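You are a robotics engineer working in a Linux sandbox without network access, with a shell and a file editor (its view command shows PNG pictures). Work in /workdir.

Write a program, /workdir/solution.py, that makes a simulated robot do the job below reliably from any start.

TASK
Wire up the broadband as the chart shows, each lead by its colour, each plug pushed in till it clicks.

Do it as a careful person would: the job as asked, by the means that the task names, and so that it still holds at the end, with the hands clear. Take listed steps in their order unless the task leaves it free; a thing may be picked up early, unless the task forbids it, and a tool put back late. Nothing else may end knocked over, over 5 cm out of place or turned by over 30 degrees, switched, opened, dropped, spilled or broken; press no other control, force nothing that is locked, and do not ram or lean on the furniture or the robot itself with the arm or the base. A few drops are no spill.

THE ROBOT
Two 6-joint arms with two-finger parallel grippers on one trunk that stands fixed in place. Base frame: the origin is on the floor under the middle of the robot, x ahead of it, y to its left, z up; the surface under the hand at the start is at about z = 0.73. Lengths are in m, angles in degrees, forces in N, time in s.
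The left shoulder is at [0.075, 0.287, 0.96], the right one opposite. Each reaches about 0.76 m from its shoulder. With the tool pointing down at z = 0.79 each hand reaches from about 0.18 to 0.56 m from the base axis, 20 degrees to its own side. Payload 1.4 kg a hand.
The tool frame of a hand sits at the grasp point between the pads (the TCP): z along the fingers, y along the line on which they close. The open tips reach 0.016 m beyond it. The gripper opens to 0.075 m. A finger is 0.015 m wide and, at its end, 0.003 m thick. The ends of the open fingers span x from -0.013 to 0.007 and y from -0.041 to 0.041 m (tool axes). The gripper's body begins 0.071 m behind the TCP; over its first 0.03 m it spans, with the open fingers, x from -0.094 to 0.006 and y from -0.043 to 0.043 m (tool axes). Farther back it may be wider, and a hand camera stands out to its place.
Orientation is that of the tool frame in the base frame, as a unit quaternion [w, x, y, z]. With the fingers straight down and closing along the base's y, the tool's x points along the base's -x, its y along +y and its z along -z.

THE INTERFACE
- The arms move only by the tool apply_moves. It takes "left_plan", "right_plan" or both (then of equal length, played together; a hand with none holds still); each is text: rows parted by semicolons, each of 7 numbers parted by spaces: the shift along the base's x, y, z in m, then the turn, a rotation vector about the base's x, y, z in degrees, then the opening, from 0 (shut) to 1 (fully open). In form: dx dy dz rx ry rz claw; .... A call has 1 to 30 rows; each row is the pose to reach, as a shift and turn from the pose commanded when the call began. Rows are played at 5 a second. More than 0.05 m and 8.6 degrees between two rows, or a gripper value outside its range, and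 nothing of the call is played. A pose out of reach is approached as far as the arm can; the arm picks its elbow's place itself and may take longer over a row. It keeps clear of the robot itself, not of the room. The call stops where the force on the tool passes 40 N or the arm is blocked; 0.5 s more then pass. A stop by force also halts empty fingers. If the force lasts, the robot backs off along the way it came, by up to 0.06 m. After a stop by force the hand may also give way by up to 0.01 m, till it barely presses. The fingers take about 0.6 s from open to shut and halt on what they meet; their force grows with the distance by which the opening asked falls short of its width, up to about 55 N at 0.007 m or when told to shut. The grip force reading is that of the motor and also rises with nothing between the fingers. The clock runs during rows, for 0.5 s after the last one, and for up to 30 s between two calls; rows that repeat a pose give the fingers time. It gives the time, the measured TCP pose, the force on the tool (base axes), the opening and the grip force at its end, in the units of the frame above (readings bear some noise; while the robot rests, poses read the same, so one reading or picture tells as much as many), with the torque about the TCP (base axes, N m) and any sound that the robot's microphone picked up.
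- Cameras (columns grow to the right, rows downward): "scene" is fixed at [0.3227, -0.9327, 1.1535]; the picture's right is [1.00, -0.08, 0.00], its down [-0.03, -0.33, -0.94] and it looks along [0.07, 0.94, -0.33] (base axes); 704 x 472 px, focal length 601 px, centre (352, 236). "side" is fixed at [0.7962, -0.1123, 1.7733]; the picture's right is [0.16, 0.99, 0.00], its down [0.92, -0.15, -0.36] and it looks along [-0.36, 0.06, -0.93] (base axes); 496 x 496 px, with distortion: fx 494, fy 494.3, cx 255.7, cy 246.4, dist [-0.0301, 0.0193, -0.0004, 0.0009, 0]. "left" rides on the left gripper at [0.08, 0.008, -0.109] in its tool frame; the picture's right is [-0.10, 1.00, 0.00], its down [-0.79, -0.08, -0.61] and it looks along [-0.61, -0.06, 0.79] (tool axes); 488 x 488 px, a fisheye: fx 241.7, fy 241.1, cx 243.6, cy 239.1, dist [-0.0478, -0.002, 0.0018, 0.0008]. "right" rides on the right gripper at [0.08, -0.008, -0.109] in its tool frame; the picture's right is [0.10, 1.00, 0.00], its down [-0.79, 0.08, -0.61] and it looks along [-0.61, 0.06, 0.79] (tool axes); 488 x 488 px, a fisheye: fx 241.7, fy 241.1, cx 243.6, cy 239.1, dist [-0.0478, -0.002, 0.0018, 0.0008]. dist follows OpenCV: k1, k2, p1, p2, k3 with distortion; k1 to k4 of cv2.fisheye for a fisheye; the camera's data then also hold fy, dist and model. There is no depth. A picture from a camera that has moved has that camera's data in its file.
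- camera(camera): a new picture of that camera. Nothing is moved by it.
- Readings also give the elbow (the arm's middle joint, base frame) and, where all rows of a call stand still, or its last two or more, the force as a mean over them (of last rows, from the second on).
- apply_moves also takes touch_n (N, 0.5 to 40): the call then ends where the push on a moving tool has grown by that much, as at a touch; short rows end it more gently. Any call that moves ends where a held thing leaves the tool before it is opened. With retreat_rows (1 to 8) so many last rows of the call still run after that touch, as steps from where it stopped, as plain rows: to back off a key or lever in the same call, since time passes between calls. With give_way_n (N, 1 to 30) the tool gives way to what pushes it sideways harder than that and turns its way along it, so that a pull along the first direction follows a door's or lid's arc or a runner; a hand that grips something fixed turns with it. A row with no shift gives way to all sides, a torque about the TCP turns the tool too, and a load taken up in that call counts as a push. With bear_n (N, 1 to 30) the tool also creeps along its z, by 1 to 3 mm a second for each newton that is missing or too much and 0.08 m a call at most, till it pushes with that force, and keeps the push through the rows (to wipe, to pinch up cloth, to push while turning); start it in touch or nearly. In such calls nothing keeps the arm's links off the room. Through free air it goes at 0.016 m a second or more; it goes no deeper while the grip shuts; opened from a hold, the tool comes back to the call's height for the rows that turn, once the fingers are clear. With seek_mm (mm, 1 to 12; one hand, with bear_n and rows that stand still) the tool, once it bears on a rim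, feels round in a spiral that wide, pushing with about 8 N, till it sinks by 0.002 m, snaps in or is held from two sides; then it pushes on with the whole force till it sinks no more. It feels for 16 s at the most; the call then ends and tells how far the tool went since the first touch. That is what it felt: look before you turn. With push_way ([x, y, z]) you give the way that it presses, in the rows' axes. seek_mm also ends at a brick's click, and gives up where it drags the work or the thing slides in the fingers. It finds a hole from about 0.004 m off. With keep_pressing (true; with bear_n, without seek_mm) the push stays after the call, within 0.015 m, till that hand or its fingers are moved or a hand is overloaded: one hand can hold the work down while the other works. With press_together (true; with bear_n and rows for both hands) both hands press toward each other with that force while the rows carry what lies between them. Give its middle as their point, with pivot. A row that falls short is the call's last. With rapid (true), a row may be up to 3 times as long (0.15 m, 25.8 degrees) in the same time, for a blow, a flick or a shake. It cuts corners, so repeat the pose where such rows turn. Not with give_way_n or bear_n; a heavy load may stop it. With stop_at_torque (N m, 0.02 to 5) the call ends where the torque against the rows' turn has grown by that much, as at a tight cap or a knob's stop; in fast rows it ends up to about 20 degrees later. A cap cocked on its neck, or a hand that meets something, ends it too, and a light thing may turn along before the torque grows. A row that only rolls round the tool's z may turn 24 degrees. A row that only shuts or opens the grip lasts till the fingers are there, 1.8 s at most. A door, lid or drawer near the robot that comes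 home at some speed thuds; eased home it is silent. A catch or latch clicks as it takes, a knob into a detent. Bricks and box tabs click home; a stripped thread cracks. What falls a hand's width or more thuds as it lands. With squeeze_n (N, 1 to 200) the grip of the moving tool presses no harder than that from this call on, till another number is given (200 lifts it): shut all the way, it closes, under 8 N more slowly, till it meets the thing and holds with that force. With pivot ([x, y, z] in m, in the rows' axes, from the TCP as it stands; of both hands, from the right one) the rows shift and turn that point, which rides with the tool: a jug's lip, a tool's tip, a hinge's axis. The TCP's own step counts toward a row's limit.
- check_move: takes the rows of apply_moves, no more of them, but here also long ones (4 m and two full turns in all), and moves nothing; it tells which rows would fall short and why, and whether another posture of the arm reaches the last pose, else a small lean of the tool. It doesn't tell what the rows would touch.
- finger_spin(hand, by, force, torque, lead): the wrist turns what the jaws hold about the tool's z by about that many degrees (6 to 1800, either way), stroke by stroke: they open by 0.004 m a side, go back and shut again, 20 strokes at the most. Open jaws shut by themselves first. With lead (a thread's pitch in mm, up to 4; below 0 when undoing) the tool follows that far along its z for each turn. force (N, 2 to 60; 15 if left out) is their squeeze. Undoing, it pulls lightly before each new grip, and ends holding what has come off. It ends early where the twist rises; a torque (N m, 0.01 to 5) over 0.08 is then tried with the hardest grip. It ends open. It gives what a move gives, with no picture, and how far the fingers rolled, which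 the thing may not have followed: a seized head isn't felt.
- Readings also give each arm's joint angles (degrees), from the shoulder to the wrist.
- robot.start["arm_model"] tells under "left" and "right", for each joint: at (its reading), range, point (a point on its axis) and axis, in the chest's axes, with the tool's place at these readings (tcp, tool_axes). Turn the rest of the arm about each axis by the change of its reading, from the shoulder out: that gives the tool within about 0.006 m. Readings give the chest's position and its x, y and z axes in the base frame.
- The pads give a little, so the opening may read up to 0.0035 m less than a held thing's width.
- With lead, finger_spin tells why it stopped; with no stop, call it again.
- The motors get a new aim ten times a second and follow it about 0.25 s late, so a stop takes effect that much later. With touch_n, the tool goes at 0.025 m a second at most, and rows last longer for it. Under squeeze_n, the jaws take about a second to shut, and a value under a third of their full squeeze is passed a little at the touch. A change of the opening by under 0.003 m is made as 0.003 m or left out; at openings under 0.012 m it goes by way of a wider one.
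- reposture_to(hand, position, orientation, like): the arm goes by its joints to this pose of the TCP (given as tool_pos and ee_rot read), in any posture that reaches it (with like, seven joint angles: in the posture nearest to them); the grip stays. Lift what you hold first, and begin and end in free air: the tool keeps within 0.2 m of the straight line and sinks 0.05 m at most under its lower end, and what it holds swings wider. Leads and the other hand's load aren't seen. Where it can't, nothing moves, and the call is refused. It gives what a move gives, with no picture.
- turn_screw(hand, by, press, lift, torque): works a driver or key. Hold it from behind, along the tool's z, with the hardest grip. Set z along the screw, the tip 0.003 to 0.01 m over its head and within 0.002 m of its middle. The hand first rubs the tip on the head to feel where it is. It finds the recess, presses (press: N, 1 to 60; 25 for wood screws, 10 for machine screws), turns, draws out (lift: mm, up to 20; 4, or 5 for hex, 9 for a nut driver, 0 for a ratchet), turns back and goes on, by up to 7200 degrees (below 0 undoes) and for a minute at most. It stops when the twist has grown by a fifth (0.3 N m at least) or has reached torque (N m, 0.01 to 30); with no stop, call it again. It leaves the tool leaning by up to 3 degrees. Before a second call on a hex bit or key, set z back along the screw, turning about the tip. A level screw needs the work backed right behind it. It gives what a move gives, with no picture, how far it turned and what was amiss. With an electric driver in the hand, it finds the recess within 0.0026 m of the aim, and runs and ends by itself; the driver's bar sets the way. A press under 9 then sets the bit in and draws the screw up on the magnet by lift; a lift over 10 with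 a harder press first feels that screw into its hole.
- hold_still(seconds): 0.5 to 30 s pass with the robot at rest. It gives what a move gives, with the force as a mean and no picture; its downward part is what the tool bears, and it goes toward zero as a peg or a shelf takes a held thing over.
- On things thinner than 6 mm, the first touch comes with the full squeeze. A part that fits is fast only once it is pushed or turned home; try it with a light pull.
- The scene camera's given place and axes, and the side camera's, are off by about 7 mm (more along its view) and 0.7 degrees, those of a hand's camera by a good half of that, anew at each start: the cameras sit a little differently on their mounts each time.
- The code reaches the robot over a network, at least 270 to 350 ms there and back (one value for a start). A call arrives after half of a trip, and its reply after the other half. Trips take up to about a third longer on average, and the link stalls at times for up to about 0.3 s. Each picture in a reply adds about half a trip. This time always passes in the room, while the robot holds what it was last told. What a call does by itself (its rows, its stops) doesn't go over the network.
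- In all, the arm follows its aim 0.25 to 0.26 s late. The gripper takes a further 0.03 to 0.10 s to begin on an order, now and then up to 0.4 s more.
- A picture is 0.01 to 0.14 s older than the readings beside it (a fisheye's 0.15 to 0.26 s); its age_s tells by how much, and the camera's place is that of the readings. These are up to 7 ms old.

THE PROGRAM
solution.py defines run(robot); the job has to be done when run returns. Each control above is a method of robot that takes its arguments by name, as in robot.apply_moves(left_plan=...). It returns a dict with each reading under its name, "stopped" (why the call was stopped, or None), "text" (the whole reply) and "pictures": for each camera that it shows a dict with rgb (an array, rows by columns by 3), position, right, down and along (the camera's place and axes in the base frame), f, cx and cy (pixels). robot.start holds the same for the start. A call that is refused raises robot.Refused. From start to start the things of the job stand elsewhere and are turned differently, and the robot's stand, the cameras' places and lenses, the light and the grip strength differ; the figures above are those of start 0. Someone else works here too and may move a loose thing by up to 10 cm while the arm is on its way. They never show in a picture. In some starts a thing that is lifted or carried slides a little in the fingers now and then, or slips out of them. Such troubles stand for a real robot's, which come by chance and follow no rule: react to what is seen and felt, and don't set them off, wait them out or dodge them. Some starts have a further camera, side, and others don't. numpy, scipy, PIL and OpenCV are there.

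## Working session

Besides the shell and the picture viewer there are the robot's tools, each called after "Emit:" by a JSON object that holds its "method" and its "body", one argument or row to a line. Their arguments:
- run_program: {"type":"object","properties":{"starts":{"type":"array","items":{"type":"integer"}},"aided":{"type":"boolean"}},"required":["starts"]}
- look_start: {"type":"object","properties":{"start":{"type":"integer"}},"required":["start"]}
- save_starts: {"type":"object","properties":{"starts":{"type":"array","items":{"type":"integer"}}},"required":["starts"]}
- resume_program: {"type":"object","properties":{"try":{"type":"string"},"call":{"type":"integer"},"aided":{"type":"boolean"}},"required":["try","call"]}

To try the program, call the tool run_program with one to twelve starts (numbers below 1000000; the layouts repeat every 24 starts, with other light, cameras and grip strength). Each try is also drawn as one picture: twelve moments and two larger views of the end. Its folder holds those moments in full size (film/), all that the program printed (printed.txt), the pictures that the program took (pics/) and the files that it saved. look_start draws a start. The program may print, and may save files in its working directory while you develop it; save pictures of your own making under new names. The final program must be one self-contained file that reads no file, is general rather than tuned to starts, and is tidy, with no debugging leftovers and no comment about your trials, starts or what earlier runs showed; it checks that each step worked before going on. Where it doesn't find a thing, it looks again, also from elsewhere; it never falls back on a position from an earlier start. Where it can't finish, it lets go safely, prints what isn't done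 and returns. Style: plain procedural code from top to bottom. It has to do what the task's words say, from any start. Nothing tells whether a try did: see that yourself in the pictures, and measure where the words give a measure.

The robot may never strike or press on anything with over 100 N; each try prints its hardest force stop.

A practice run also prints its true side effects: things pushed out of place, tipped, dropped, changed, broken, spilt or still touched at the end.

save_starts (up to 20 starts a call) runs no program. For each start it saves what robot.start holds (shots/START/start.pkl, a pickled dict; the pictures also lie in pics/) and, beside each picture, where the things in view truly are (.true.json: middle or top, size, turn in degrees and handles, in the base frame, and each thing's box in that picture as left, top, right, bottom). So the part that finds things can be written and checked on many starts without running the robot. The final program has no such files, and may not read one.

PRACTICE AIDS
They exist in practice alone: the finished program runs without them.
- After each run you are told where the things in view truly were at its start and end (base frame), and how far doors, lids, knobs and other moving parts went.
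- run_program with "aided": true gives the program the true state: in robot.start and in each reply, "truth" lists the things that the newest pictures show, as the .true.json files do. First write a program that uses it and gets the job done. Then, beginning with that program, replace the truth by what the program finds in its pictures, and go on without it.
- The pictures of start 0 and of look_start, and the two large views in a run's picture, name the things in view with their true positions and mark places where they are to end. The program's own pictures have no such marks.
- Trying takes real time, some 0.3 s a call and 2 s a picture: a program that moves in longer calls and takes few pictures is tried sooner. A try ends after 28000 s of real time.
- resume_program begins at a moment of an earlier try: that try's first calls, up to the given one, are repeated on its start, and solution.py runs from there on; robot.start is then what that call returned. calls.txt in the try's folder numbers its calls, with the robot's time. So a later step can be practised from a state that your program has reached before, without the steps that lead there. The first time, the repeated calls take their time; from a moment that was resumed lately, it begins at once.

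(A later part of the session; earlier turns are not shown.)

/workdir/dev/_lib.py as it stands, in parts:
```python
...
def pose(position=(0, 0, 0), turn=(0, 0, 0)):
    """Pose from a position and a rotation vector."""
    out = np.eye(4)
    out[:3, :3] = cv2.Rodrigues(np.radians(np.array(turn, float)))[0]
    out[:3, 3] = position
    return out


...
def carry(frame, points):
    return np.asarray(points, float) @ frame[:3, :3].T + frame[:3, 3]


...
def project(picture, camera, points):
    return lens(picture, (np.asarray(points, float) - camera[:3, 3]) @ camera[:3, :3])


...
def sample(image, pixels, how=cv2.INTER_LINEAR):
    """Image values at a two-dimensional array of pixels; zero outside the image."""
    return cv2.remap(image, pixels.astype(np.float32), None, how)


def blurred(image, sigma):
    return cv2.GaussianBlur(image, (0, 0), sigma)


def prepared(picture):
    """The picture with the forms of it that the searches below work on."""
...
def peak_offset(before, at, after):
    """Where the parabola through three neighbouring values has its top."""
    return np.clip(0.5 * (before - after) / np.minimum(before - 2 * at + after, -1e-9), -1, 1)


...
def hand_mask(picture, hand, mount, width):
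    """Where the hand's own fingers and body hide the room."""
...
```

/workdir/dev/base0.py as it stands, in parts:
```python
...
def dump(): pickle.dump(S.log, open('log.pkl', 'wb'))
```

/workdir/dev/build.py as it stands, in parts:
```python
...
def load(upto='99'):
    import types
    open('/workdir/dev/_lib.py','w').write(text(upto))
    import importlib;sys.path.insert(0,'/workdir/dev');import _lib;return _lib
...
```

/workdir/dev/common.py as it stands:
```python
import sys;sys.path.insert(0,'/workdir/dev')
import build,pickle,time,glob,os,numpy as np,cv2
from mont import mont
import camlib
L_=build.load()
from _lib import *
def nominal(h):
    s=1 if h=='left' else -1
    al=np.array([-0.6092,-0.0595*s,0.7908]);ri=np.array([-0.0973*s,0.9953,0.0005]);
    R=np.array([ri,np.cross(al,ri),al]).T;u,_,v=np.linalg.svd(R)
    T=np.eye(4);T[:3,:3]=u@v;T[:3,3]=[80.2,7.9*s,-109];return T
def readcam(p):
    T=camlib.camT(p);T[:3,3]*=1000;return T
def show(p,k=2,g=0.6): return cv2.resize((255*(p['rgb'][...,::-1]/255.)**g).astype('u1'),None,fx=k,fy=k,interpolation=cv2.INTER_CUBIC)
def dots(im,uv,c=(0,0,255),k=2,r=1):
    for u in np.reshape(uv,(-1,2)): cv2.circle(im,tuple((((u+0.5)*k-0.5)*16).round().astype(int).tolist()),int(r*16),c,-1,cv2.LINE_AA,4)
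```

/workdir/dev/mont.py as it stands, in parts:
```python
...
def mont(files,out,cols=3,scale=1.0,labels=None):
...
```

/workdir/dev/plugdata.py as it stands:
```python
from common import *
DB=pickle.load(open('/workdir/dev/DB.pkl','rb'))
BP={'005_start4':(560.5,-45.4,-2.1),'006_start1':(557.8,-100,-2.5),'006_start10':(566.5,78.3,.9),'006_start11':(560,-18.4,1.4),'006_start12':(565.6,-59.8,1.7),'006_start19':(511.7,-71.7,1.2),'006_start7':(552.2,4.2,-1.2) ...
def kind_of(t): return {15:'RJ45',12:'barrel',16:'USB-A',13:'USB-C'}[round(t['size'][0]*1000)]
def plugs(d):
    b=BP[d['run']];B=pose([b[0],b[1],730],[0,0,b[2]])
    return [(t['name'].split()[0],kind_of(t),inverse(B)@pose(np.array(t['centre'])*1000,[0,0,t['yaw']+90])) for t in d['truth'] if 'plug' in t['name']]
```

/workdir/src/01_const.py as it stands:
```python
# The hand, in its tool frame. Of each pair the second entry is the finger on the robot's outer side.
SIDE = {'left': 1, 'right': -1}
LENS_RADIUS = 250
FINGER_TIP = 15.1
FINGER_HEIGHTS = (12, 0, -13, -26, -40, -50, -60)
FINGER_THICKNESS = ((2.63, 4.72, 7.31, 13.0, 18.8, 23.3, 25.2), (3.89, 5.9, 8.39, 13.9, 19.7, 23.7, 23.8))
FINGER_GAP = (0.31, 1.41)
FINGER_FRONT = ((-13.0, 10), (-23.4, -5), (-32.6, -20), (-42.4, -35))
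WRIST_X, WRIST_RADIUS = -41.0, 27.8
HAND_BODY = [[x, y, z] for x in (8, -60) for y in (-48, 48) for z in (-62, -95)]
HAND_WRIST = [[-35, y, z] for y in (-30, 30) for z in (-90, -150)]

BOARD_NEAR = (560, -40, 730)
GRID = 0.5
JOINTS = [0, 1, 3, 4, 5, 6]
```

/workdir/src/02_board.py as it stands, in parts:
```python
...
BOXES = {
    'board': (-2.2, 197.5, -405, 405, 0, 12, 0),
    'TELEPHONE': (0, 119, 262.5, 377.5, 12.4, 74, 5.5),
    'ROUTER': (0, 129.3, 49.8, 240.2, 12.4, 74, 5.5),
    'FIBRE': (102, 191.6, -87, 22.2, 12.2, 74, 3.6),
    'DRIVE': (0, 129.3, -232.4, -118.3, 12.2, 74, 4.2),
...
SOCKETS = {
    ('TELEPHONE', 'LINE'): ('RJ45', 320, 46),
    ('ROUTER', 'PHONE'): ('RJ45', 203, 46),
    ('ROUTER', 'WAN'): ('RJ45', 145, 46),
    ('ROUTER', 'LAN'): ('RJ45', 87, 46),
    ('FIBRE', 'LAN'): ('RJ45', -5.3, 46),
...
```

View /workdir/view/a.png

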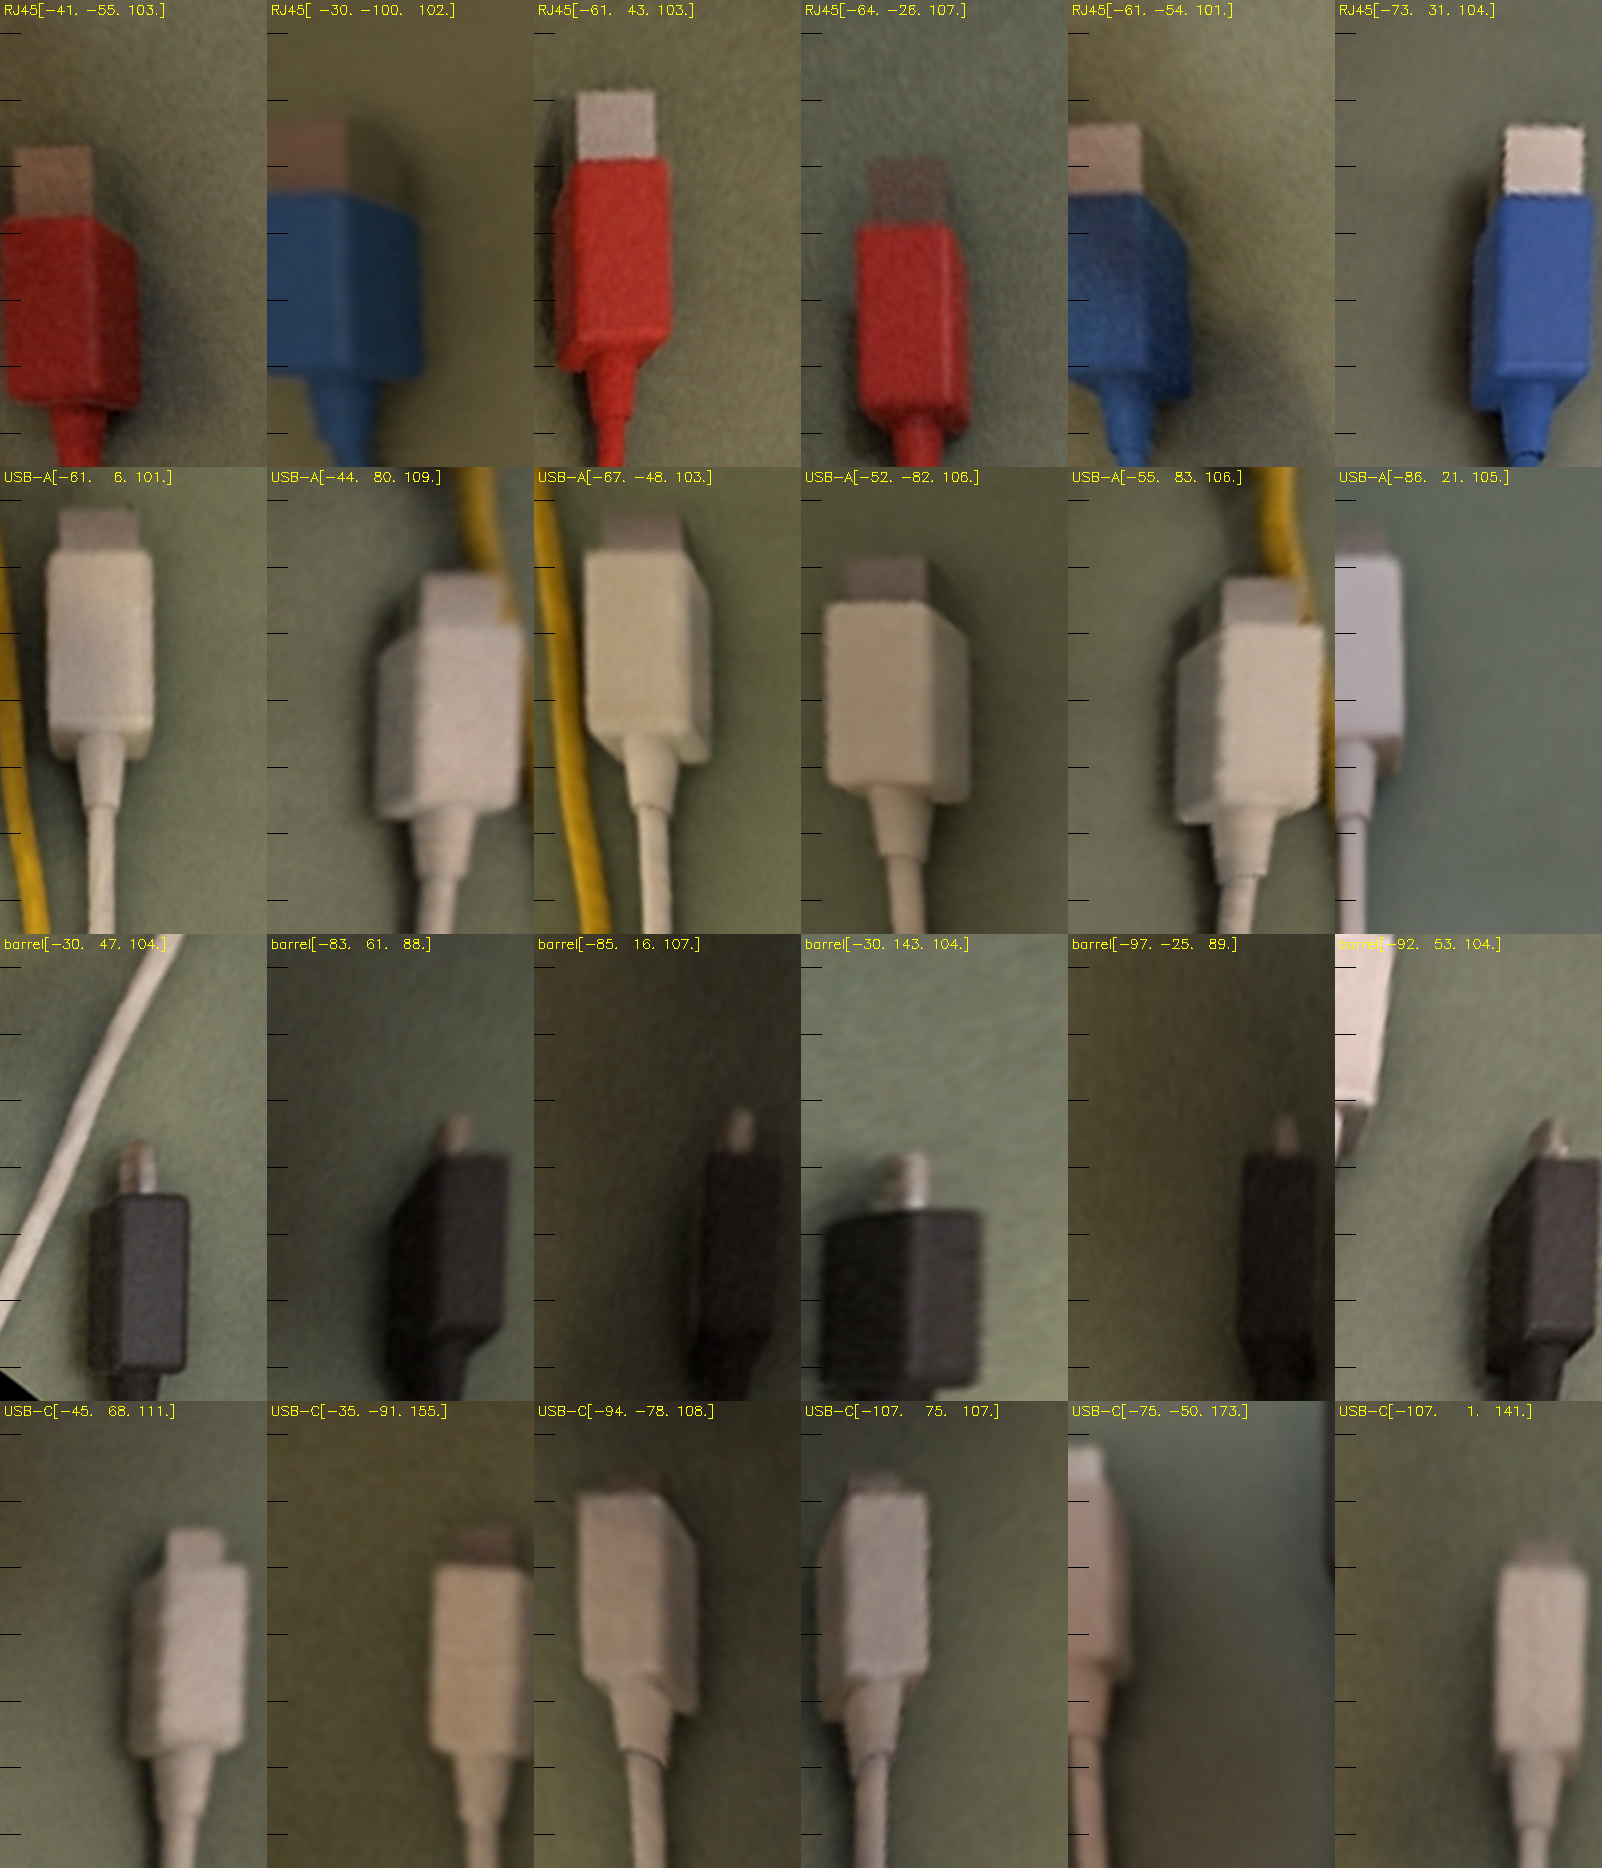

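```bash
cd /workdir; cat > /tmp/v.py <<'E'
import sys;sys.path.insert(0,'dev')
from plugdata import *
def overhead(p,T,z=7,res=1.5,x0=-330,x1=-5,y0=-560,y1=560):
    X=np.stack(np.broadcast_arrays(np.arange(x1,x0,-res)[:,None],np.arange(y1,y0,-res)[None],z),-1)
    return project(p,T,X)
ims=[];pts=[]
seen=set()
for d in DB:
    if d['n']<6 or d['T'][2,3]<200 or (d['run'],d['h']) in seen: continue
    seen.add((d['run'],d['h']))
    p=prepared(d['pic']);uv=overhead(p,d['T'])
    ok=sample((p['inside']&~hand_mask(p,d['h'],d['M'],d['w'])).astype('f4'),uv)>0.99
    t=sample(p['tint'],uv);rgb=sample(p['rgb'],uv)
    med=np.median(t[ok],0);t[~ok]=med
    q=np.clip((t-med)*60+128,0,255).astype('u1');bg=(cv2.medianBlur(q,51).astype('f4')-128)/60+med
    r=t-bg
    ims.append(np.hstack([rgb[...,::-1]*ok[...,None],np.clip(128+r*[100,150,150],0,255).astype('u1')]))
    pts.append(r[ok]);print(d['run'],med.round(2))
mont(ims[:9],'view/a.png',1,1)
P=np.concatenate(pts);im=[]
for a,b in((1,2),(1,0),(2,0)):
    H=np.histogram2d(P[:,b],P[:,a],bins=400,range=[[-2.5,2.5]]*2)[0][::-1]
    H=np.clip(np.log1p(H)*60,0,255).astype('u1');H=cv2.applyColorMap(H,cv2.COLORMAP_JET);H[40::80]//=2;H[:,40::80]//=2;im.append(H)
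mont(im,'view/b.png',3,1.5,['x=a y=b','x=a y=L','x=b y=L'])
E
python /tmp/v.py
```

```text
005_start4 [4.41 0.04 0.23]
005_start4 [4.66 0.02 0.24]
006_start1 [4.78 0.03 0.23]
006_start1 [4.77 0.04 0.22]
006_start7 [4.79 0.01 0.19]
006_start7 [4.76 0.01 0.2 ]
006_start10 [4.63 0.   0.24]
006_start10 [ 4.85 -0.01  0.21]
006_start11 [ 4.65 -0.01  0.17]
006_start11 [ 4.8  -0.06  0.16]
006_start12 [4.67 0.05 0.2 ]
006_start12 [4.73 0.02 0.19]
006_start19 [4.59 0.09 0.3 ]
006_start19 [4.48 0.05 0.28]
```

View /workdir/view/a.png

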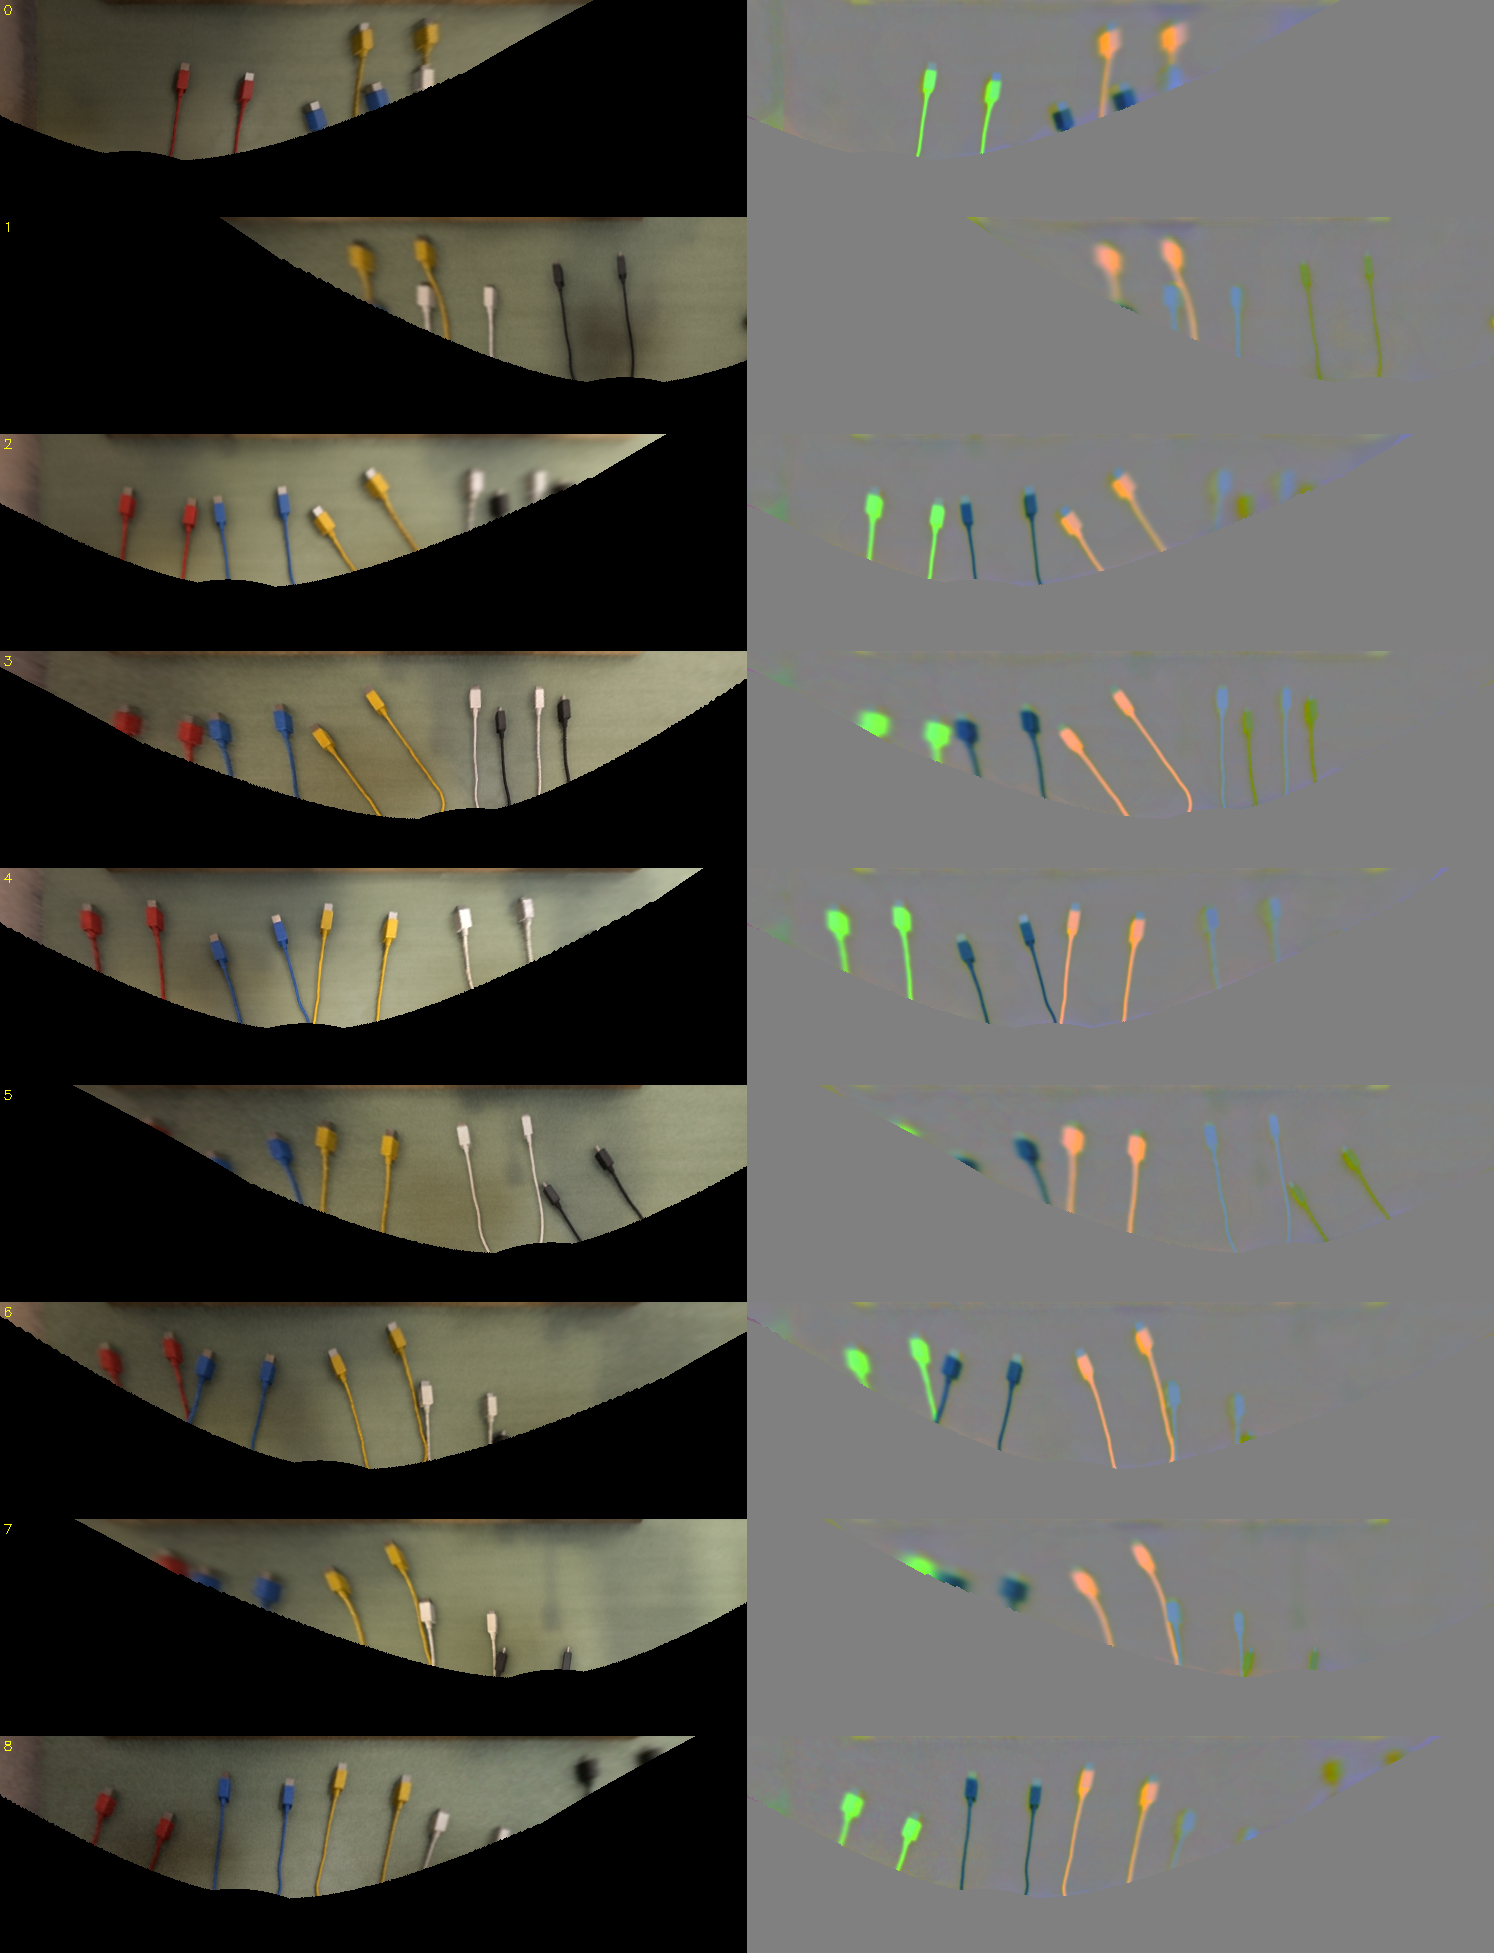

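View /workdir/view/b.png

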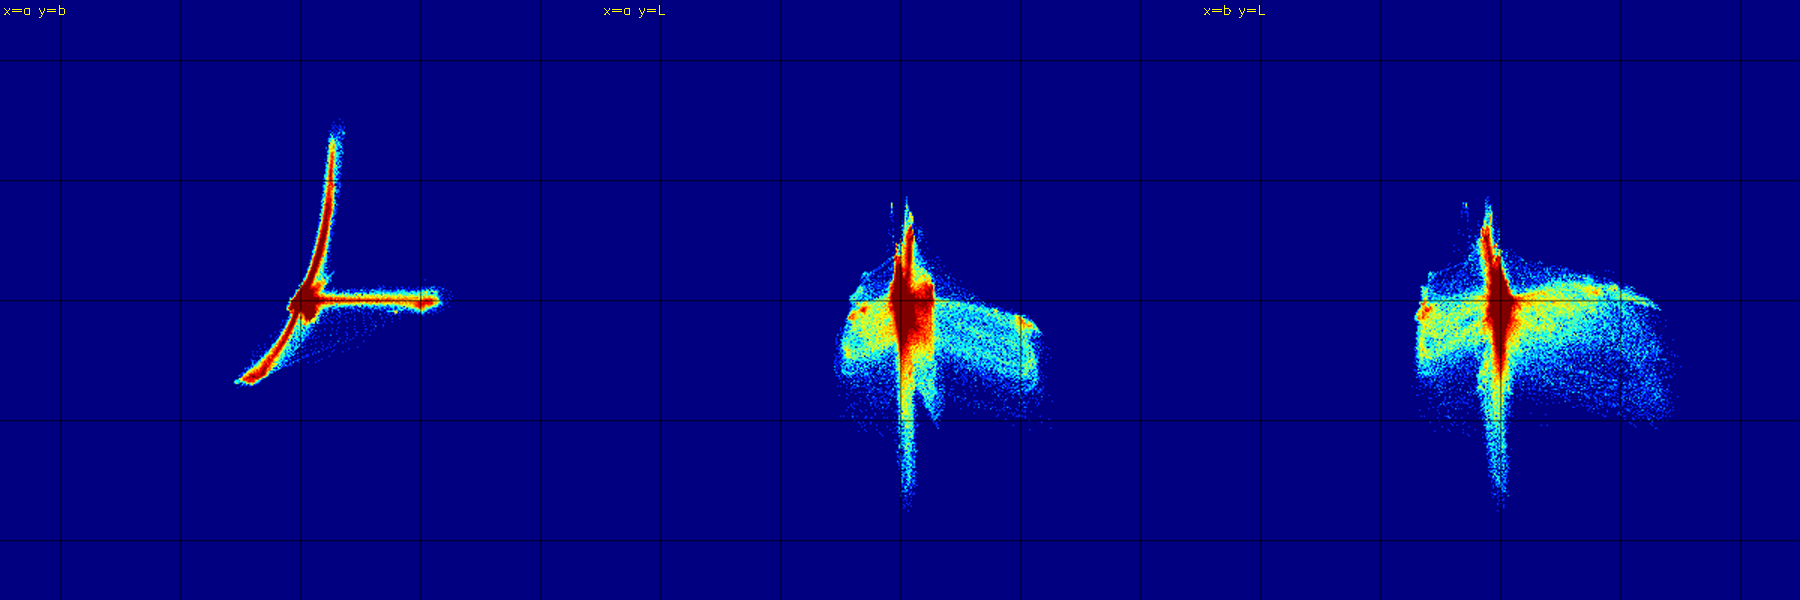

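```bash
cd /workdir; cat >> src/02_board.py <<'E'

# Plugs, in their own frame (x ahead, the origin in the body's front face): the body's width and height,
# then the nose's length, width and height.
PLUGS = {'RJ45': (15, 13, 12, 11.7, 7.7), 'barrel': (12, 12, 9.5, 5.5, 5.5),
         'USB-A': (16, 10, 8, 12.1, 4.7), 'USB-C': (13, 9, 6.5, 8.2, 2.4)}
BODY, BOOT = 27.5, 11
# The chart: each lead's colour and its two sockets.
CHART = {
    'red': (('TELEPHONE', 'LINE'), ('ROUTER', 'PHONE')),
    'yellow': (('ROUTER', 'WAN'), ('FIBRE', 'LAN')),
    'blue': (('ROUTER', 'LAN'), ('DRIVE', 'LAN')),
    'black': (('FIBRE', 'POWER'), ('BACKUP', '12 V')),
    'white': (('DRIVE', 'USB'), ('BACKUP', 'USB')),
}
E
cat > src/50_plugs.py <<'E'


# ---------------------------------------------------------------- plugs on the table

def lead_likeness(change):
    """By colour, how much pixels look like that lead (1) and not like the table (0), from their change of tint."""
    light, red, yellow = np.moveaxis(change, -1, 0)
    raw = {'red': (red - 0.5 * np.maximum(yellow, 0)) / 0.9, 'yellow': yellow, 'blue': -(red + 1.2 * yellow) / 1.1}
    coloured = np.clip(4 * np.max(list(raw.values()), 0) - 0.9, 0, 1)
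    raw['white'] = (light + 1.5 * np.clip(red - yellow, -0.1, 0.2)) / 0.62 * (1 - coloured)
    raw['black'] = (-light + 1.5 * np.clip(red - yellow, -0.1, 0.15) - 0.1) / 0.95 * (1 - coloured)
    return {colour: np.clip(2 * value - 0.5, 0, 1).astype(np.float32) for colour, value in raw.items()}


def table_map(view, middle, half, cell):
    """The table about a point as seen from above: where it is in view, and where it looks like each lead."""
    xs, ys = (m + np.arange(-h, h + 0.01, cell) for m, h in zip(middle[:2], half))
    points = np.stack(np.broadcast_arrays(xs[:, None], ys[None], PLUG_LEVEL), -1)
    pixels = project(view['picture'], view['camera'], points)
    seen = sample((view['picture']['inside'] & ~view['hidden']).astype(np.float32), pixels) > 0.99
    seen &= (points[..., 0] < BOXES['board'][0] - 1) | (np.abs(points[..., 1]) > BOXES['board'][3] + 15)
    tint = sample(view['picture']['tint'], pixels)
    usual = np.median(tint[seen], 0) if seen.any() else np.zeros(3)
    tint[~seen] = usual
    coded = np.clip((tint - usual) * 100 + 128.5, 0, 255).astype(np.uint8)
    table = (cv2.medianBlur(coded, 2 * int(35 / cell) + 1) - 128.0) / 100 + usual
    return {'corner': points[0, 0, :2], 'cell': cell, 'seen': seen, 'eye': view['camera'][:3, 3], **lead_likeness(tint - table)}


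def ring(x, radius):
    angles = np.radians(np.arange(0, 360, 30))
    return np.c_[np.full(12, x), radius * np.cos(angles), radius * np.sin(angles)]


def block(x, width, height, chamfer=0):
    return np.array([[x, a * (width / 2 - p), b * (height / 2 - q)]
                     for a in (-1, 1) for b in (-1, 1) for p, q in ((0, chamfer), (chamfer, 0))])


def plug_parts(kind):
    """A plug's convex parts, by their corners."""
    width, height, length, *nose = PLUGS[kind]
    return {'nose': np.r_[ring(0, nose[0] / 2), ring(length, nose[0] / 2)] if kind == 'barrel' else np.r_[block(0, *nose), block(length, *nose)],
            'body': np.r_[block(-0.3, width, height, 0.6), block(0.3 - BODY, width, height, 0.6)],
            'boot': np.r_[ring(-BODY, 4.3), ring(-BODY - BOOT, 2.9)],
            'cord': np.r_[ring(-BODY - BOOT, 2.2), ring(-BODY - BOOT - 12, 2.2)]}


def lying(kind, x, y, heading):
    """The pose of a plug that lies flat with its body's middle at x, y."""
    return pose((x, y, PLUGS[kind][1] / 2), (0, 0, heading)) @ pose((BODY / 2, 0, 0))


def middle_of(plug):
    return carry(plug, [-BODY / 2, 0, 0])


def heading_of(frame):
    return np.degrees(np.arctan2(frame[1, 0], frame[0, 0]))


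def plug_pattern(table, kind, place, heading):
    """How a lying plug shows on the map, centred on its body: positive on the plug, negative just round it."""
    cell, eye = table['cell'], table['eye']
    half, shapes = int(48 / cell), {}
    for name, corners in plug_parts(kind).items():
        points = carry(lying(kind, *place, heading), corners) - eye
        flat = eye[:2] + points[:, :2] * (PLUG_LEVEL - eye[2]) / np.minimum(points[:, 2:], -1)
        canvas = np.zeros((6 * half + 3, 6 * half + 3), np.uint8)
        hull = cv2.convexHull(np.round((((flat - place) / cell + half) * 3 + 1)[:, ::-1] * 16).astype(np.int32))
        shapes[name] = cv2.fillConvexPoly(canvas, hull, 1, shift=4)
    solid = shapes['body'] | shapes['boot']
    near = cv2.distanceTransform(1 - solid, cv2.DIST_L2, 3) < 3 * 3.5 / cell
    spared = cv2.dilate(shapes['nose'] | shapes['cord'], np.ones((3, 3)), iterations=int(1.5 / cell))
    pattern = solid + 0.5 * (shapes['cord'] > solid) - 1.0 * (near & (solid == 0) & (spared == 0))
    return cv2.resize(pattern.astype(np.float32), (2 * half + 1,) * 2, interpolation=cv2.INTER_AREA)


def match_plug(table, colour, kind, place, headings, reach):
    """The best fit of a lying plug within reach of a place: its score (1 at best) and its pose."""
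    cell, best = table['cell'], (-1, None)
    evidence = (2 * table[colour] - 1) * table['seen']
    size = 2 * (int(48 / cell) + int(reach / cell) + 1) + 1
    centre = np.round((np.array(place) - table['corner']) / cell)
    window = cv2.warpAffine(evidence, np.c_[np.eye(2), size // 2 - centre[::-1]], (size, size))
    for heading in headings:
        pattern = plug_pattern(table, kind, np.array(place), heading)
        score = cv2.matchTemplate(window, pattern, cv2.TM_CCORR) / np.abs(pattern).sum()
        row, column = np.array(np.unravel_index(score[1:-1, 1:-1].argmax(), score[1:-1, 1:-1].shape)) + 1
        if score[row, column] > best[0]:
            shift = np.array([row + peak_offset(*score[row - 1:row + 2, column]),
                              column + peak_offset(*score[row, column - 1:column + 2])]) - len(score) // 2
            best = (score[row, column], lying(kind, *(table['corner'] + (centre + shift) * cell), heading))
    return best


def refit_plug(table, colour, kind, plug, reach):
    """Fits a plug anew near where it was thought to lie."""
    for turns in (np.arange(-16, 17, 4), np.arange(-3, 4, 1)):
        score, plug = match_plug(table, colour, kind, middle_of(plug)[:2], heading_of(plug) + turns, reach)
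        reach = 2
    return score, plug


def find_plugs(table, colour, kinds):
    """The plugs of one colour that lie on the map, the likeliest first: score, kind and pose."""
    depth = cv2.distanceTransform(((table[colour] > 0.5) & table['seen']).astype(np.uint8), cv2.DIST_L2, 5) * table['cell']
    depth, found = blurred(depth, 2 / table['cell']), []
    for _ in range(5):
        row, column = np.unravel_index(depth.argmax(), depth.shape)
        if depth[row, column] < 3.3:
            break
        cv2.circle(depth, (int(column), int(row)), int(19 / table['cell']), 0, -1)
        _, rough = match_plug(table, colour, kinds[0], table['corner'] + np.array([row, column]) * table['cell'], range(0, 360, 15), 9)
        fits = [(*refit_plug(table, colour, kind, rough, 4), kind) for kind in kinds]
        score, plug, kind = max(fits, key=lambda fit: fit[0])
        found.append((score, kind, plug, [fit[0] for fit in fits]))
    return sorted(found, key=lambda fit: -fit[0])
E
echo "PLUG_LEVEL = 7" >> src/01_const.py
cat > dev/t_plugs.py <<'E'
from plugdata import *
from scipy.optimize import least_squares
KINDS={c:sorted({SOCKETS[s][0] for s in CHART[c]}) for c in CHART}
R={}
t0=time.time();n=0
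for d in DB:
    if d['n']<6 or d['T'][2,3]<170: continue
    p=prepared(d['pic']);v=dict(picture=p,camera=d['T'],hidden=hand_mask(p,d['h'],d['M'],d['w']))
    e=d['T'][:3,3];tb=table_map(v,[-160,e[1]],[170,260],1.0);n+=1
    T=plugs(d);tt=[t for t in d['truth'] if 'plug' in t['name']]
    for c in CHART:
        for s,k,P,ss in find_plugs(tb,c,KINDS[c]):
            ds=[np.linalg.norm(Q[:2,3]-middle_of(P)[:2]) if cc==c else 1e9 for cc,kk,Q in T];i=np.argmin(ds)
            if ds[i]>30: print('false',d['run'],c,round(s,2),middle_of(P).round());continue
            R.setdefault(d['run'],[]).append((c,k,T[i][1],s,P,tt[i],e,ss))
print((time.time()-t0)/n)
pickle.dump(R,open('/tmp/R.pkl','wb'))
E
python dev/t_plugs.py; cat > /tmp/w.py <<'E'
import sys;sys.path.insert(0,'dev')
from plugdata import *
from scipy.optimize import least_squares
R=pickle.load(open('/tmp/R.pkl','rb'))
for run,L in R.items():
    G=[l for l in L if l[3]>0.6]
    def res(v,G=G):
        B=pose([v[0],v[1],730],[0,0,v[2]]);o=[]
        for c,k,tk,s,P,t,e,ss in G:
            cen=carry(P,[(PLUGS[tk][2]-BODY-BOOT)/2,0,0]);x=carry(B,cen*v[3])[:2]-np.array(t['centre'][:2])*1000
            o.append([*x,(heading_of(P)+v[2]-t['yaw']-90+180)%360-180])
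        return np.array(o)
    v=least_squares(lambda v:(res(v)*[1,1,0.2]).ravel(),[*BP[run],1],loss='soft_l1').x;r=res(v)
    print(run,len(L),len(G),v.round(4),BP[run],'mean',r.mean(0).round(2),'sd',r.std(0).round(2),'max',np.abs(r).max(0).round(1))
    for c in CHART: 
        k=[g[0]==c for g in G]
        if any(k): print('    ',c,r[k].mean(0).round(1),r[k].std(0).round(1),'score',np.round(np.percentile([l[3] for l in L if l[0]==c],[0,25,50,100]),2),[(l[2][-1],round(float(l[7][0]-l[7][1]),2)) for l in G if l[0]==c=='white'][:8])
E
python /tmp/w.py
```

```text
false 005_start4 white 0.21 [-211.  118.    4.]
false 005_start4 white 0.16 [-157.   74.    4.]
false 005_start4 white 0.09 [-124.  191.    4.]
false 005_start4 white 0.22 [-200.    7.    4.]
false 005_start4 white 0.14 [-126.  -17.    4.]
false 005_start4 white 0.13 [-164.   91.    4.]
false 005_start4 white 0.07 [-113.  186.    4.]
false 005_start4 white 0.06 [-48.  20.   4.]
false 005_start4 white 0.18 [-33.   1.   4.]
false 005_start4 white 0.1 [-138.    3.    4.]
false 005_start4 white 0.09 [-168.   94.    4.]
false 005_start4 white 0.06 [-31.  11.   4.]
false 005_start4 black 0.36 [ -6. 379.   6.]
false 005_start4 black 0.35 [ -5. 375.   6.]
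false 005_start4 white 0.06 [-50.  21.   4.]
false 005_start4 white 0.08 [-140.    1.    4.]
false 005_start4 white 0.05 [-29. -81.   4.]
false 005_start4 black 0.4 [ -9. 276.   6.]
false 005_start4 black 0.4 [ -9. 275.   6.]
false 005_start4 white 0.04 [-28. -83.   4.]
false 005_start4 white 0.06 [-31. -78.   4.]
false 005_start4 black 0.37 [ -8. 138.   6.]
false 005_start4 black 0.37 [ -8. 138.   6.]
false 005_start4 black 0.19 [-1.  9.  6.]
false 005_start4 white 0.03 [-29. -80.   4.]
false 005_start4 red 0.06 [ -36. -610.    6.]
false 005_start4 yellow 0.22 [-155. -576.    6.]
false 005_start4 yellow 0.22 [-155. -576.    6.]
false 005_start4 red 0.2 [ -36. -614.    6.]
false 005_start4 white 0.08 [-30. -78.   4.]
false 005_start4 white 0.11 [-29. -79.   4.]
false 005_start4 white 0.13 [-135.   -0.    4.]
false 005_start4 white 0.09 [-30.  15.   4.]
false 005_start4 white 0.1 [-31.  14.   4.]
false 006_start1 white 0.15 [-123.   87.    4.]
false 006_start1 white 0.1 [-65.   6.   4.]
false 006_start1 white 0.08 [-96. 140.   4.]
false 006_start1 white 0.04 [-104.  234.    4.]
false 006_start1 black 0.13 [-161.  516.    6.]
false 006_start1 white 0.18 [-145.  116.    4.]
false 006_start1 white 0.17 [-185.  250.    4.]
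false 006_start1 white 0.12 [-86. 130.   4.]
false 006_start1 white 0.11 [-107.  235.    4.]
false 006_start1 white 0.1 [-104.  269.    4.]
false 006_start1 black 0.13 [ -1. 326.   6.]
false 006_start1 white 0.14 [-124.   88.    4.]
false 006_start1 white 0.09 [-67.   8.   4.]
false 006_start1 white 0.08 [-94. 139.   4.]
false 006_start1 white 0.04 [-106.  233.    4.]
false 006_start1 white 0.0 [-95. 364.   4.]
false 006_start1 black 0.1 [-2. 68.  6.]
false 006_start1 white 0.08 [-67.   8.   4.]
false 006_start1 white 0.07 [-122.   86.    4.]
false 006_start1 blue 0.13 [-158.  136.    6.]
false 006_start1 black 0.25 [   0. -102.    6.]
false 006_start1 black 0.23 [  -1. -199.    6.]
false 006_start1 white 0.05 [-67.   7.   4.]
false 006_start7 white 0.1 [-85. 145.   4.]
false 006_start7 white 0.07 [-69.  69.   4.]
false 006_start7 white 0.03 [-79. -26.   4.]
false 006_start7 white 0.22 [-145.    8.    4.]
false 006_start7 white 0.09 [-112.  237.    4.]
false 006_start7 white 0.08 [-81. 144.   4.]
false 006_start7 white 0.04 [-64.  67.   4.]
false 006_start7 white 0.07 [-84. 145.   4.]
false 006_start7 white 0.05 [-69.  69.   4.]
false 006_start7 white 0.03 [-79. -26.   4.]
false 006_start7 white 0.02 [-115.  234.    4.]
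false 006_start7 white 0.04 [-76. -26.   4.]
false 006_start7 red 0.19 [ -35. -618.    6.]
false 006_start7 red 0.19 [ -35. -618.    6.]
false 006_start7 yellow 0.25 [-156. -576.    6.]
false 006_start7 yellow 0.25 [-156. -576.    6.]
false 006_start7 black 0.17 [  -0. -184.    6.]
false 006_start7 white 0.02 [-80. -27.   4.]
false 006_start10 white 0.11 [-30. -31.   4.]
false 006_start10 white 0.05 [-89.  61.   4.]
false 006_start10 white 0.0 [-88. 244.   4.]
false 006_start10 white 0.14 [-28. -46.   4.]
false 006_start10 white 0.11 [-86.  64.   4.]
false 006_start10 white 0.1 [-96. 156.   4.]
false 006_start10 white 0.05 [-87. 247.   4.]
false 006_start10 white 0.1 [-30. -32.   4.]
false 006_start10 white 0.06 [-85.  61.   4.]
false 006_start10 black 0.26 [ -1. -29.   6.]
false 006_start10 black 0.26 [ -1. -54.   6.]
false 006_start10 black 0.23 [ -1. -96.   6.]
false 006_start10 white 0.03 [-30. -22.   4.]
false 006_start10 red -0.09 [ -39. -604.    6.]
false 006_start10 yellow 0.2 [-155. -576.    6.]
false 006_start10 yellow 0.2 [-155. -576.    6.]
false 006_start10 black 0.21 [ -30. -645.    6.]
false 006_start10 black 0.08 [ -47. -666.    6.]
false 006_start10 black 0.2 [  -1. -243.    6.]
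false 006_start10 black 0.2 [  -1. -267.    6.]
false 006_start10 black 0.26 [ -2. -79.   6.]
false 006_start10 black 0.26 [  -2. -105.    6.]
false 006_start10 black 0.22 [  -1. -120.    6.]
false 006_start10 black 0.15 [  -0. -188.    6.]
false 006_start11 white 0.04 [-72. 126.   4.]
false 006_start11 white 0.01 [-55.  50.   4.]
false 006_start11 white 0.05 [-69. 117.   4.]
false 006_start11 white 0.04 [-67. 222.   4.]
false 006_start11 white 0.03 [-127.  305.    4.]
false 006_start11 white 0.01 [-54.  49.   4.]
false 006_start11 white 0.01 [-76. -43.   4.]
false 006_start12 white 0.05 [-117.   98.    4.]
false 006_start12 white 0.02 [-155.    6.    4.]
false 006_start12 white 0.01 [-49.  29.   4.]
false 006_start12 white 0.33 [-155.   99.    4.]
false 006_start12 white 0.08 [-125.  232.    4.]
false 006_start12 white 0.07 [-73. 320.   4.]
false 006_start12 white 0.04 [-114.   95.    4.]
false 006_start12 white 0.01 [-44.  25.   4.]
false 006_start12 black 0.23 [ -2. 140.   6.]
false 006_start12 white 0.1 [-160.   12.    4.]
false 006_start12 white 0.05 [-103.   97.    4.]
false 006_start12 white 0.03 [-31.  25.   4.]
false 006_start12 white 0.05 [-31. -65.   4.]
false 006_start12 black 0.26 [ -1. -75.   6.]
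false 006_start12 white 0.02 [-31. -63.   4.]
false 006_start12 black 0.24 [-2. 45.  6.]
false 006_start12 white 0.08 [-164.   10.    4.]
false 006_start12 white 0.04 [-31.  29.   4.]
false 006_start12 white 0.03 [-31. -76.   4.]
false 006_start19 white 0.08 [-75. 189.   4.]
false 006_start19 white 0.08 [-50.  31.   4.]
false 006_start19 white 0.06 [-145.   25.    4.]
false 006_start19 white 0.04 [-176.  114.    4.]
false 006_start19 white 0.1 [-96. 287.   4.]
false 006_start19 white 0.09 [-68. 178.   4.]
false 006_start19 white 0.1 [-74. 189.   4.]
false 006_start19 white 0.07 [-50.  31.   4.]
false 006_start19 white 0.1 [-36.  28.   4.]
false 006_start19 white 0.07 [-65. -59.   4.]
false 006_start19 white 0.09 [-66. -65.   4.]
false 006_start19 black 0.21 [  -2. -121.    6.]
false 006_start19 white 0.07 [-67. -66.   4.]
false 006_start19 white 0.09 [-60. -64.   4.]
false 006_start19 white 0.08 [-35.  34.   4.]
0.767204339163644
005_start4 147 134 [561.6892 -30.0514  -0.0207   1.0008] (560.5, -45.4, -2.1) mean [ 0.26 -0.02 -2.8 ] sd [ 1.45  0.98 21.3 ] max [  4.2   3.5 176. ]
     red [0.  0.5 0.7] [0.6 0.2 0.9] score [0.42 0.85 0.88 0.92] []
     yellow [-0.3  0.  -8.3] [ 0.8  0.3 35.6] score [0.33 0.69 0.73 0.86] []
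     blue [-0.4 -0.4  0.1] [0.5 0.2 1.4] score [0.68 0.85 0.88 0.91] []
     black [-0.5  0.2 -0.7] [0.8 0.8 1.4] score [0.37 0.7  0.74 0.8 ] []
     white [ 2.8 -0.4  0.3] [1.1 2.  2.3] score [0.2  0.71 0.85 0.94] [('A', -0.16), ('A', -0.16), ('A', -0.15), ('A', -0.15), ('A', -0.02), ('A', -0.02), ('C', -0.18), ('C', -0.18)]
006_start1 76 69 [561.6585 -79.5683  -0.076    0.9996] (557.8, -100, -2.5) mean [ 0.2  -0.04 -5.8 ] sd [ 1.39  1.36 52.32] max [  4.2   4.7 179.9]
     red [0.2 0.6 0.2] [0.3 0.2 1.4] score [0.52 0.85 0.87 0.91] []
     yellow [-0.5 -1.1 -0.5] [ 0.7  0.7 84. ] score [0.13 0.73 0.76 0.9 ] []
     blue [-0.1  0.  -9.7] [ 0.7  0.1 40. ] score [0.18 0.75 0.83 0.9 ] []
     black [ -0.6   1.4 -16.1] [ 0.9  1.3 48.9] score [0.49 0.77 0.8  0.88] []
     white [ 3.  -0.6 -1.8] [0.6 2.1 2.9] score [0.41 0.72 0.84 0.88] [('A', -0.14), ('A', 0.07), ('C', -0.18), ('C', -0.17), ('C', -0.17), ('A', -0.06), ('A', -0.05), ('A', 0.05)]
006_start7 68 63 [560.8984  19.8706  -0.1507   0.9988] (552.2, 4.2, -1.2) mean [ 0.14 -0.04 -2.23] sd [ 1.82  1.25 38.88] max [  5.7   4.1 178.8]
     red [0.4 0.  2.4] [0.4 0.1 0.9] score [0.84 0.85 0.86 0.9 ] []
     yellow [-1.3  0.5  1.6] [ 0.9  0.2 59.4] score [0.64 0.78 0.79 0.86] []
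     blue [ 0.  -0.5  0. ] [0.6 0.2 1.5] score [0.81 0.86 0.88 0.9 ] []
     black [-1.4 -0.1 -0.4] [1.2 0.7 1.5] score [0.33 0.74 0.79 0.88] []
     white [  2.6  -0.3 -11.5] [ 1.1  2.3 43.2] score [0.45 0.66 0.83 0.9 ] [('A', -0.16), ('A', -0.16), ('A', -0.17), ('A', -0.17), ('A', 0.07), ('A', 0.07), ('C', -0.18), ('C', -0.19)]
006_start10 63 57 [560.6963  69.7604  -0.3293   1.0014] (566.5, 78.3, 0.9) mean [ 0.08  0.02 -2.79] sd [ 1.21  1.17 51.77] max [  3.4   3.1 178.3]
     red [  0.7  -0.3 -18.2] [ 0.9  1.  54.5] score [0.68 0.78 0.8  0.89] []
     yellow [-1.2 -0.7 11.1] [ 0.7  0.5 72.5] score [0.4  0.69 0.74 0.83] []
     blue [-0.2  0.9  0.4] [0.4 0.3 1. ] score [0.68 0.83 0.85 0.87] []
     black [ -0.2   1.  -88.8] [ 0.   0.1 89.5] score [0.2  0.4  0.58 0.8 ] []
     white [ 1.3  0.2 -0.7] [0.8 1.6 2.5] score [0.19 0.76 0.85 0.93] [('A', -0.14), ('A', -0.13), ('A', -0.13), ('A', 0.13), ('A', 0.13), ('C', -0.17), ('C', -0.17), ('A', -0.1)]
006_start11 69 59 [561.9267 -30.5116   0.0535   1.0005] (560, -18.4, 1.4) mean [ 0.34 -0.03  9.7 ] sd [ 1.83  0.98 50.56] max [  6.2   3.9 179.1]
     red [-0.3  0.6  1.5] [0.6 0.4 1.3] score [0.77 0.83 0.86 0.93] []
     yellow [-0.1  0.1 -8.1] [ 0.8  0.4 38.9] score [0.43 0.69 0.78 0.82] []
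     blue [-0.3 -0.6 26. ] [ 0.9  0.3 61.5] score [0.29 0.72 0.83 0.86] []
     black [-0.9  0.2 37.8] [ 0.6  0.5 75.2] score [0.4  0.73 0.79 0.85] []
     white [ 4.4 -0.4  1.1] [1.1 2.2 1.9] score [0.2  0.55 0.79 0.92] [('A', -0.16), ('A', -0.07), ('C', -0.19), ('A', -0.13), ('C', -0.17), ('C', -0.2), ('A', -0.11), ('A', -0.07)]
006_start12 57 53 [561.1195 -80.9205  -0.0936   0.9991] (565.6, -59.8, 1.7) mean [ 0.26 -0.16  6.77] sd [ 1.67  1.3  34.08] max [  4.6   5.7 178.9]
     red [0.6 0.3 1.4] [0.8 0.4 1.3] score [0.32 0.73 0.88 0.92] []
     yellow [-1.2 -0.5  0.2] [0.7 0.2 2.9] score [0.63 0.73 0.76 0.84] []
     blue [-0.   0.5  0.1] [0.6 0.3 2.1] score [0.57 0.64 0.84 0.89] []
     black [ 0.1  1.1 58.6] [ 0.4  0.5 84.7] score [0.65 0.71 0.76 0.85] []
     white [ 3.6 -2.  -1.1] [0.7 2.2 2.9] score [0.65 0.77 0.79 0.9 ] [('A', -0.15), ('A', 0.08), ('C', -0.19), ('A', -0.11), ('C', -0.18), ('A', 0.12), ('C', -0.2), ('A', -0.16)]
006_start19 53 50 [511.4085 -80.3503  -0.1264   1.0008] (511.7, -71.7, 1.2) mean [ 0.28 -0.18  2.87] sd [ 1.82  1.39 43.41] max [  4.    4.  179.1]
     red [ 0.2 -0.2 -0.1] [0.4 0.2 1.7] score [0.82 0.88 0.91 0.92] []
     yellow [-1.4  0.4 20.9] [ 0.8  0.4 56.8] score [0.61 0.74 0.83 0.87] []
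     blue [ 0.5 -0.3  0.9] [0. 0. 0.] score [0.34 0.34 0.54 0.85] []
     black [ -0.7   0.6 -31. ] [ 0.6  0.6 66.3] score [0.62 0.73 0.8  0.87] []
     white [ 3.  -1.3 -2. ] [0.8 2.2 2.7] score [0.61 0.77 0.85 0.91] [('A', -0.16), ('A', -0.16), ('A', 0.15), ('A', 0.16), ('C', -0.2), ('A', -0.05), ('A', -0.04), ('C', -0.21)]
```

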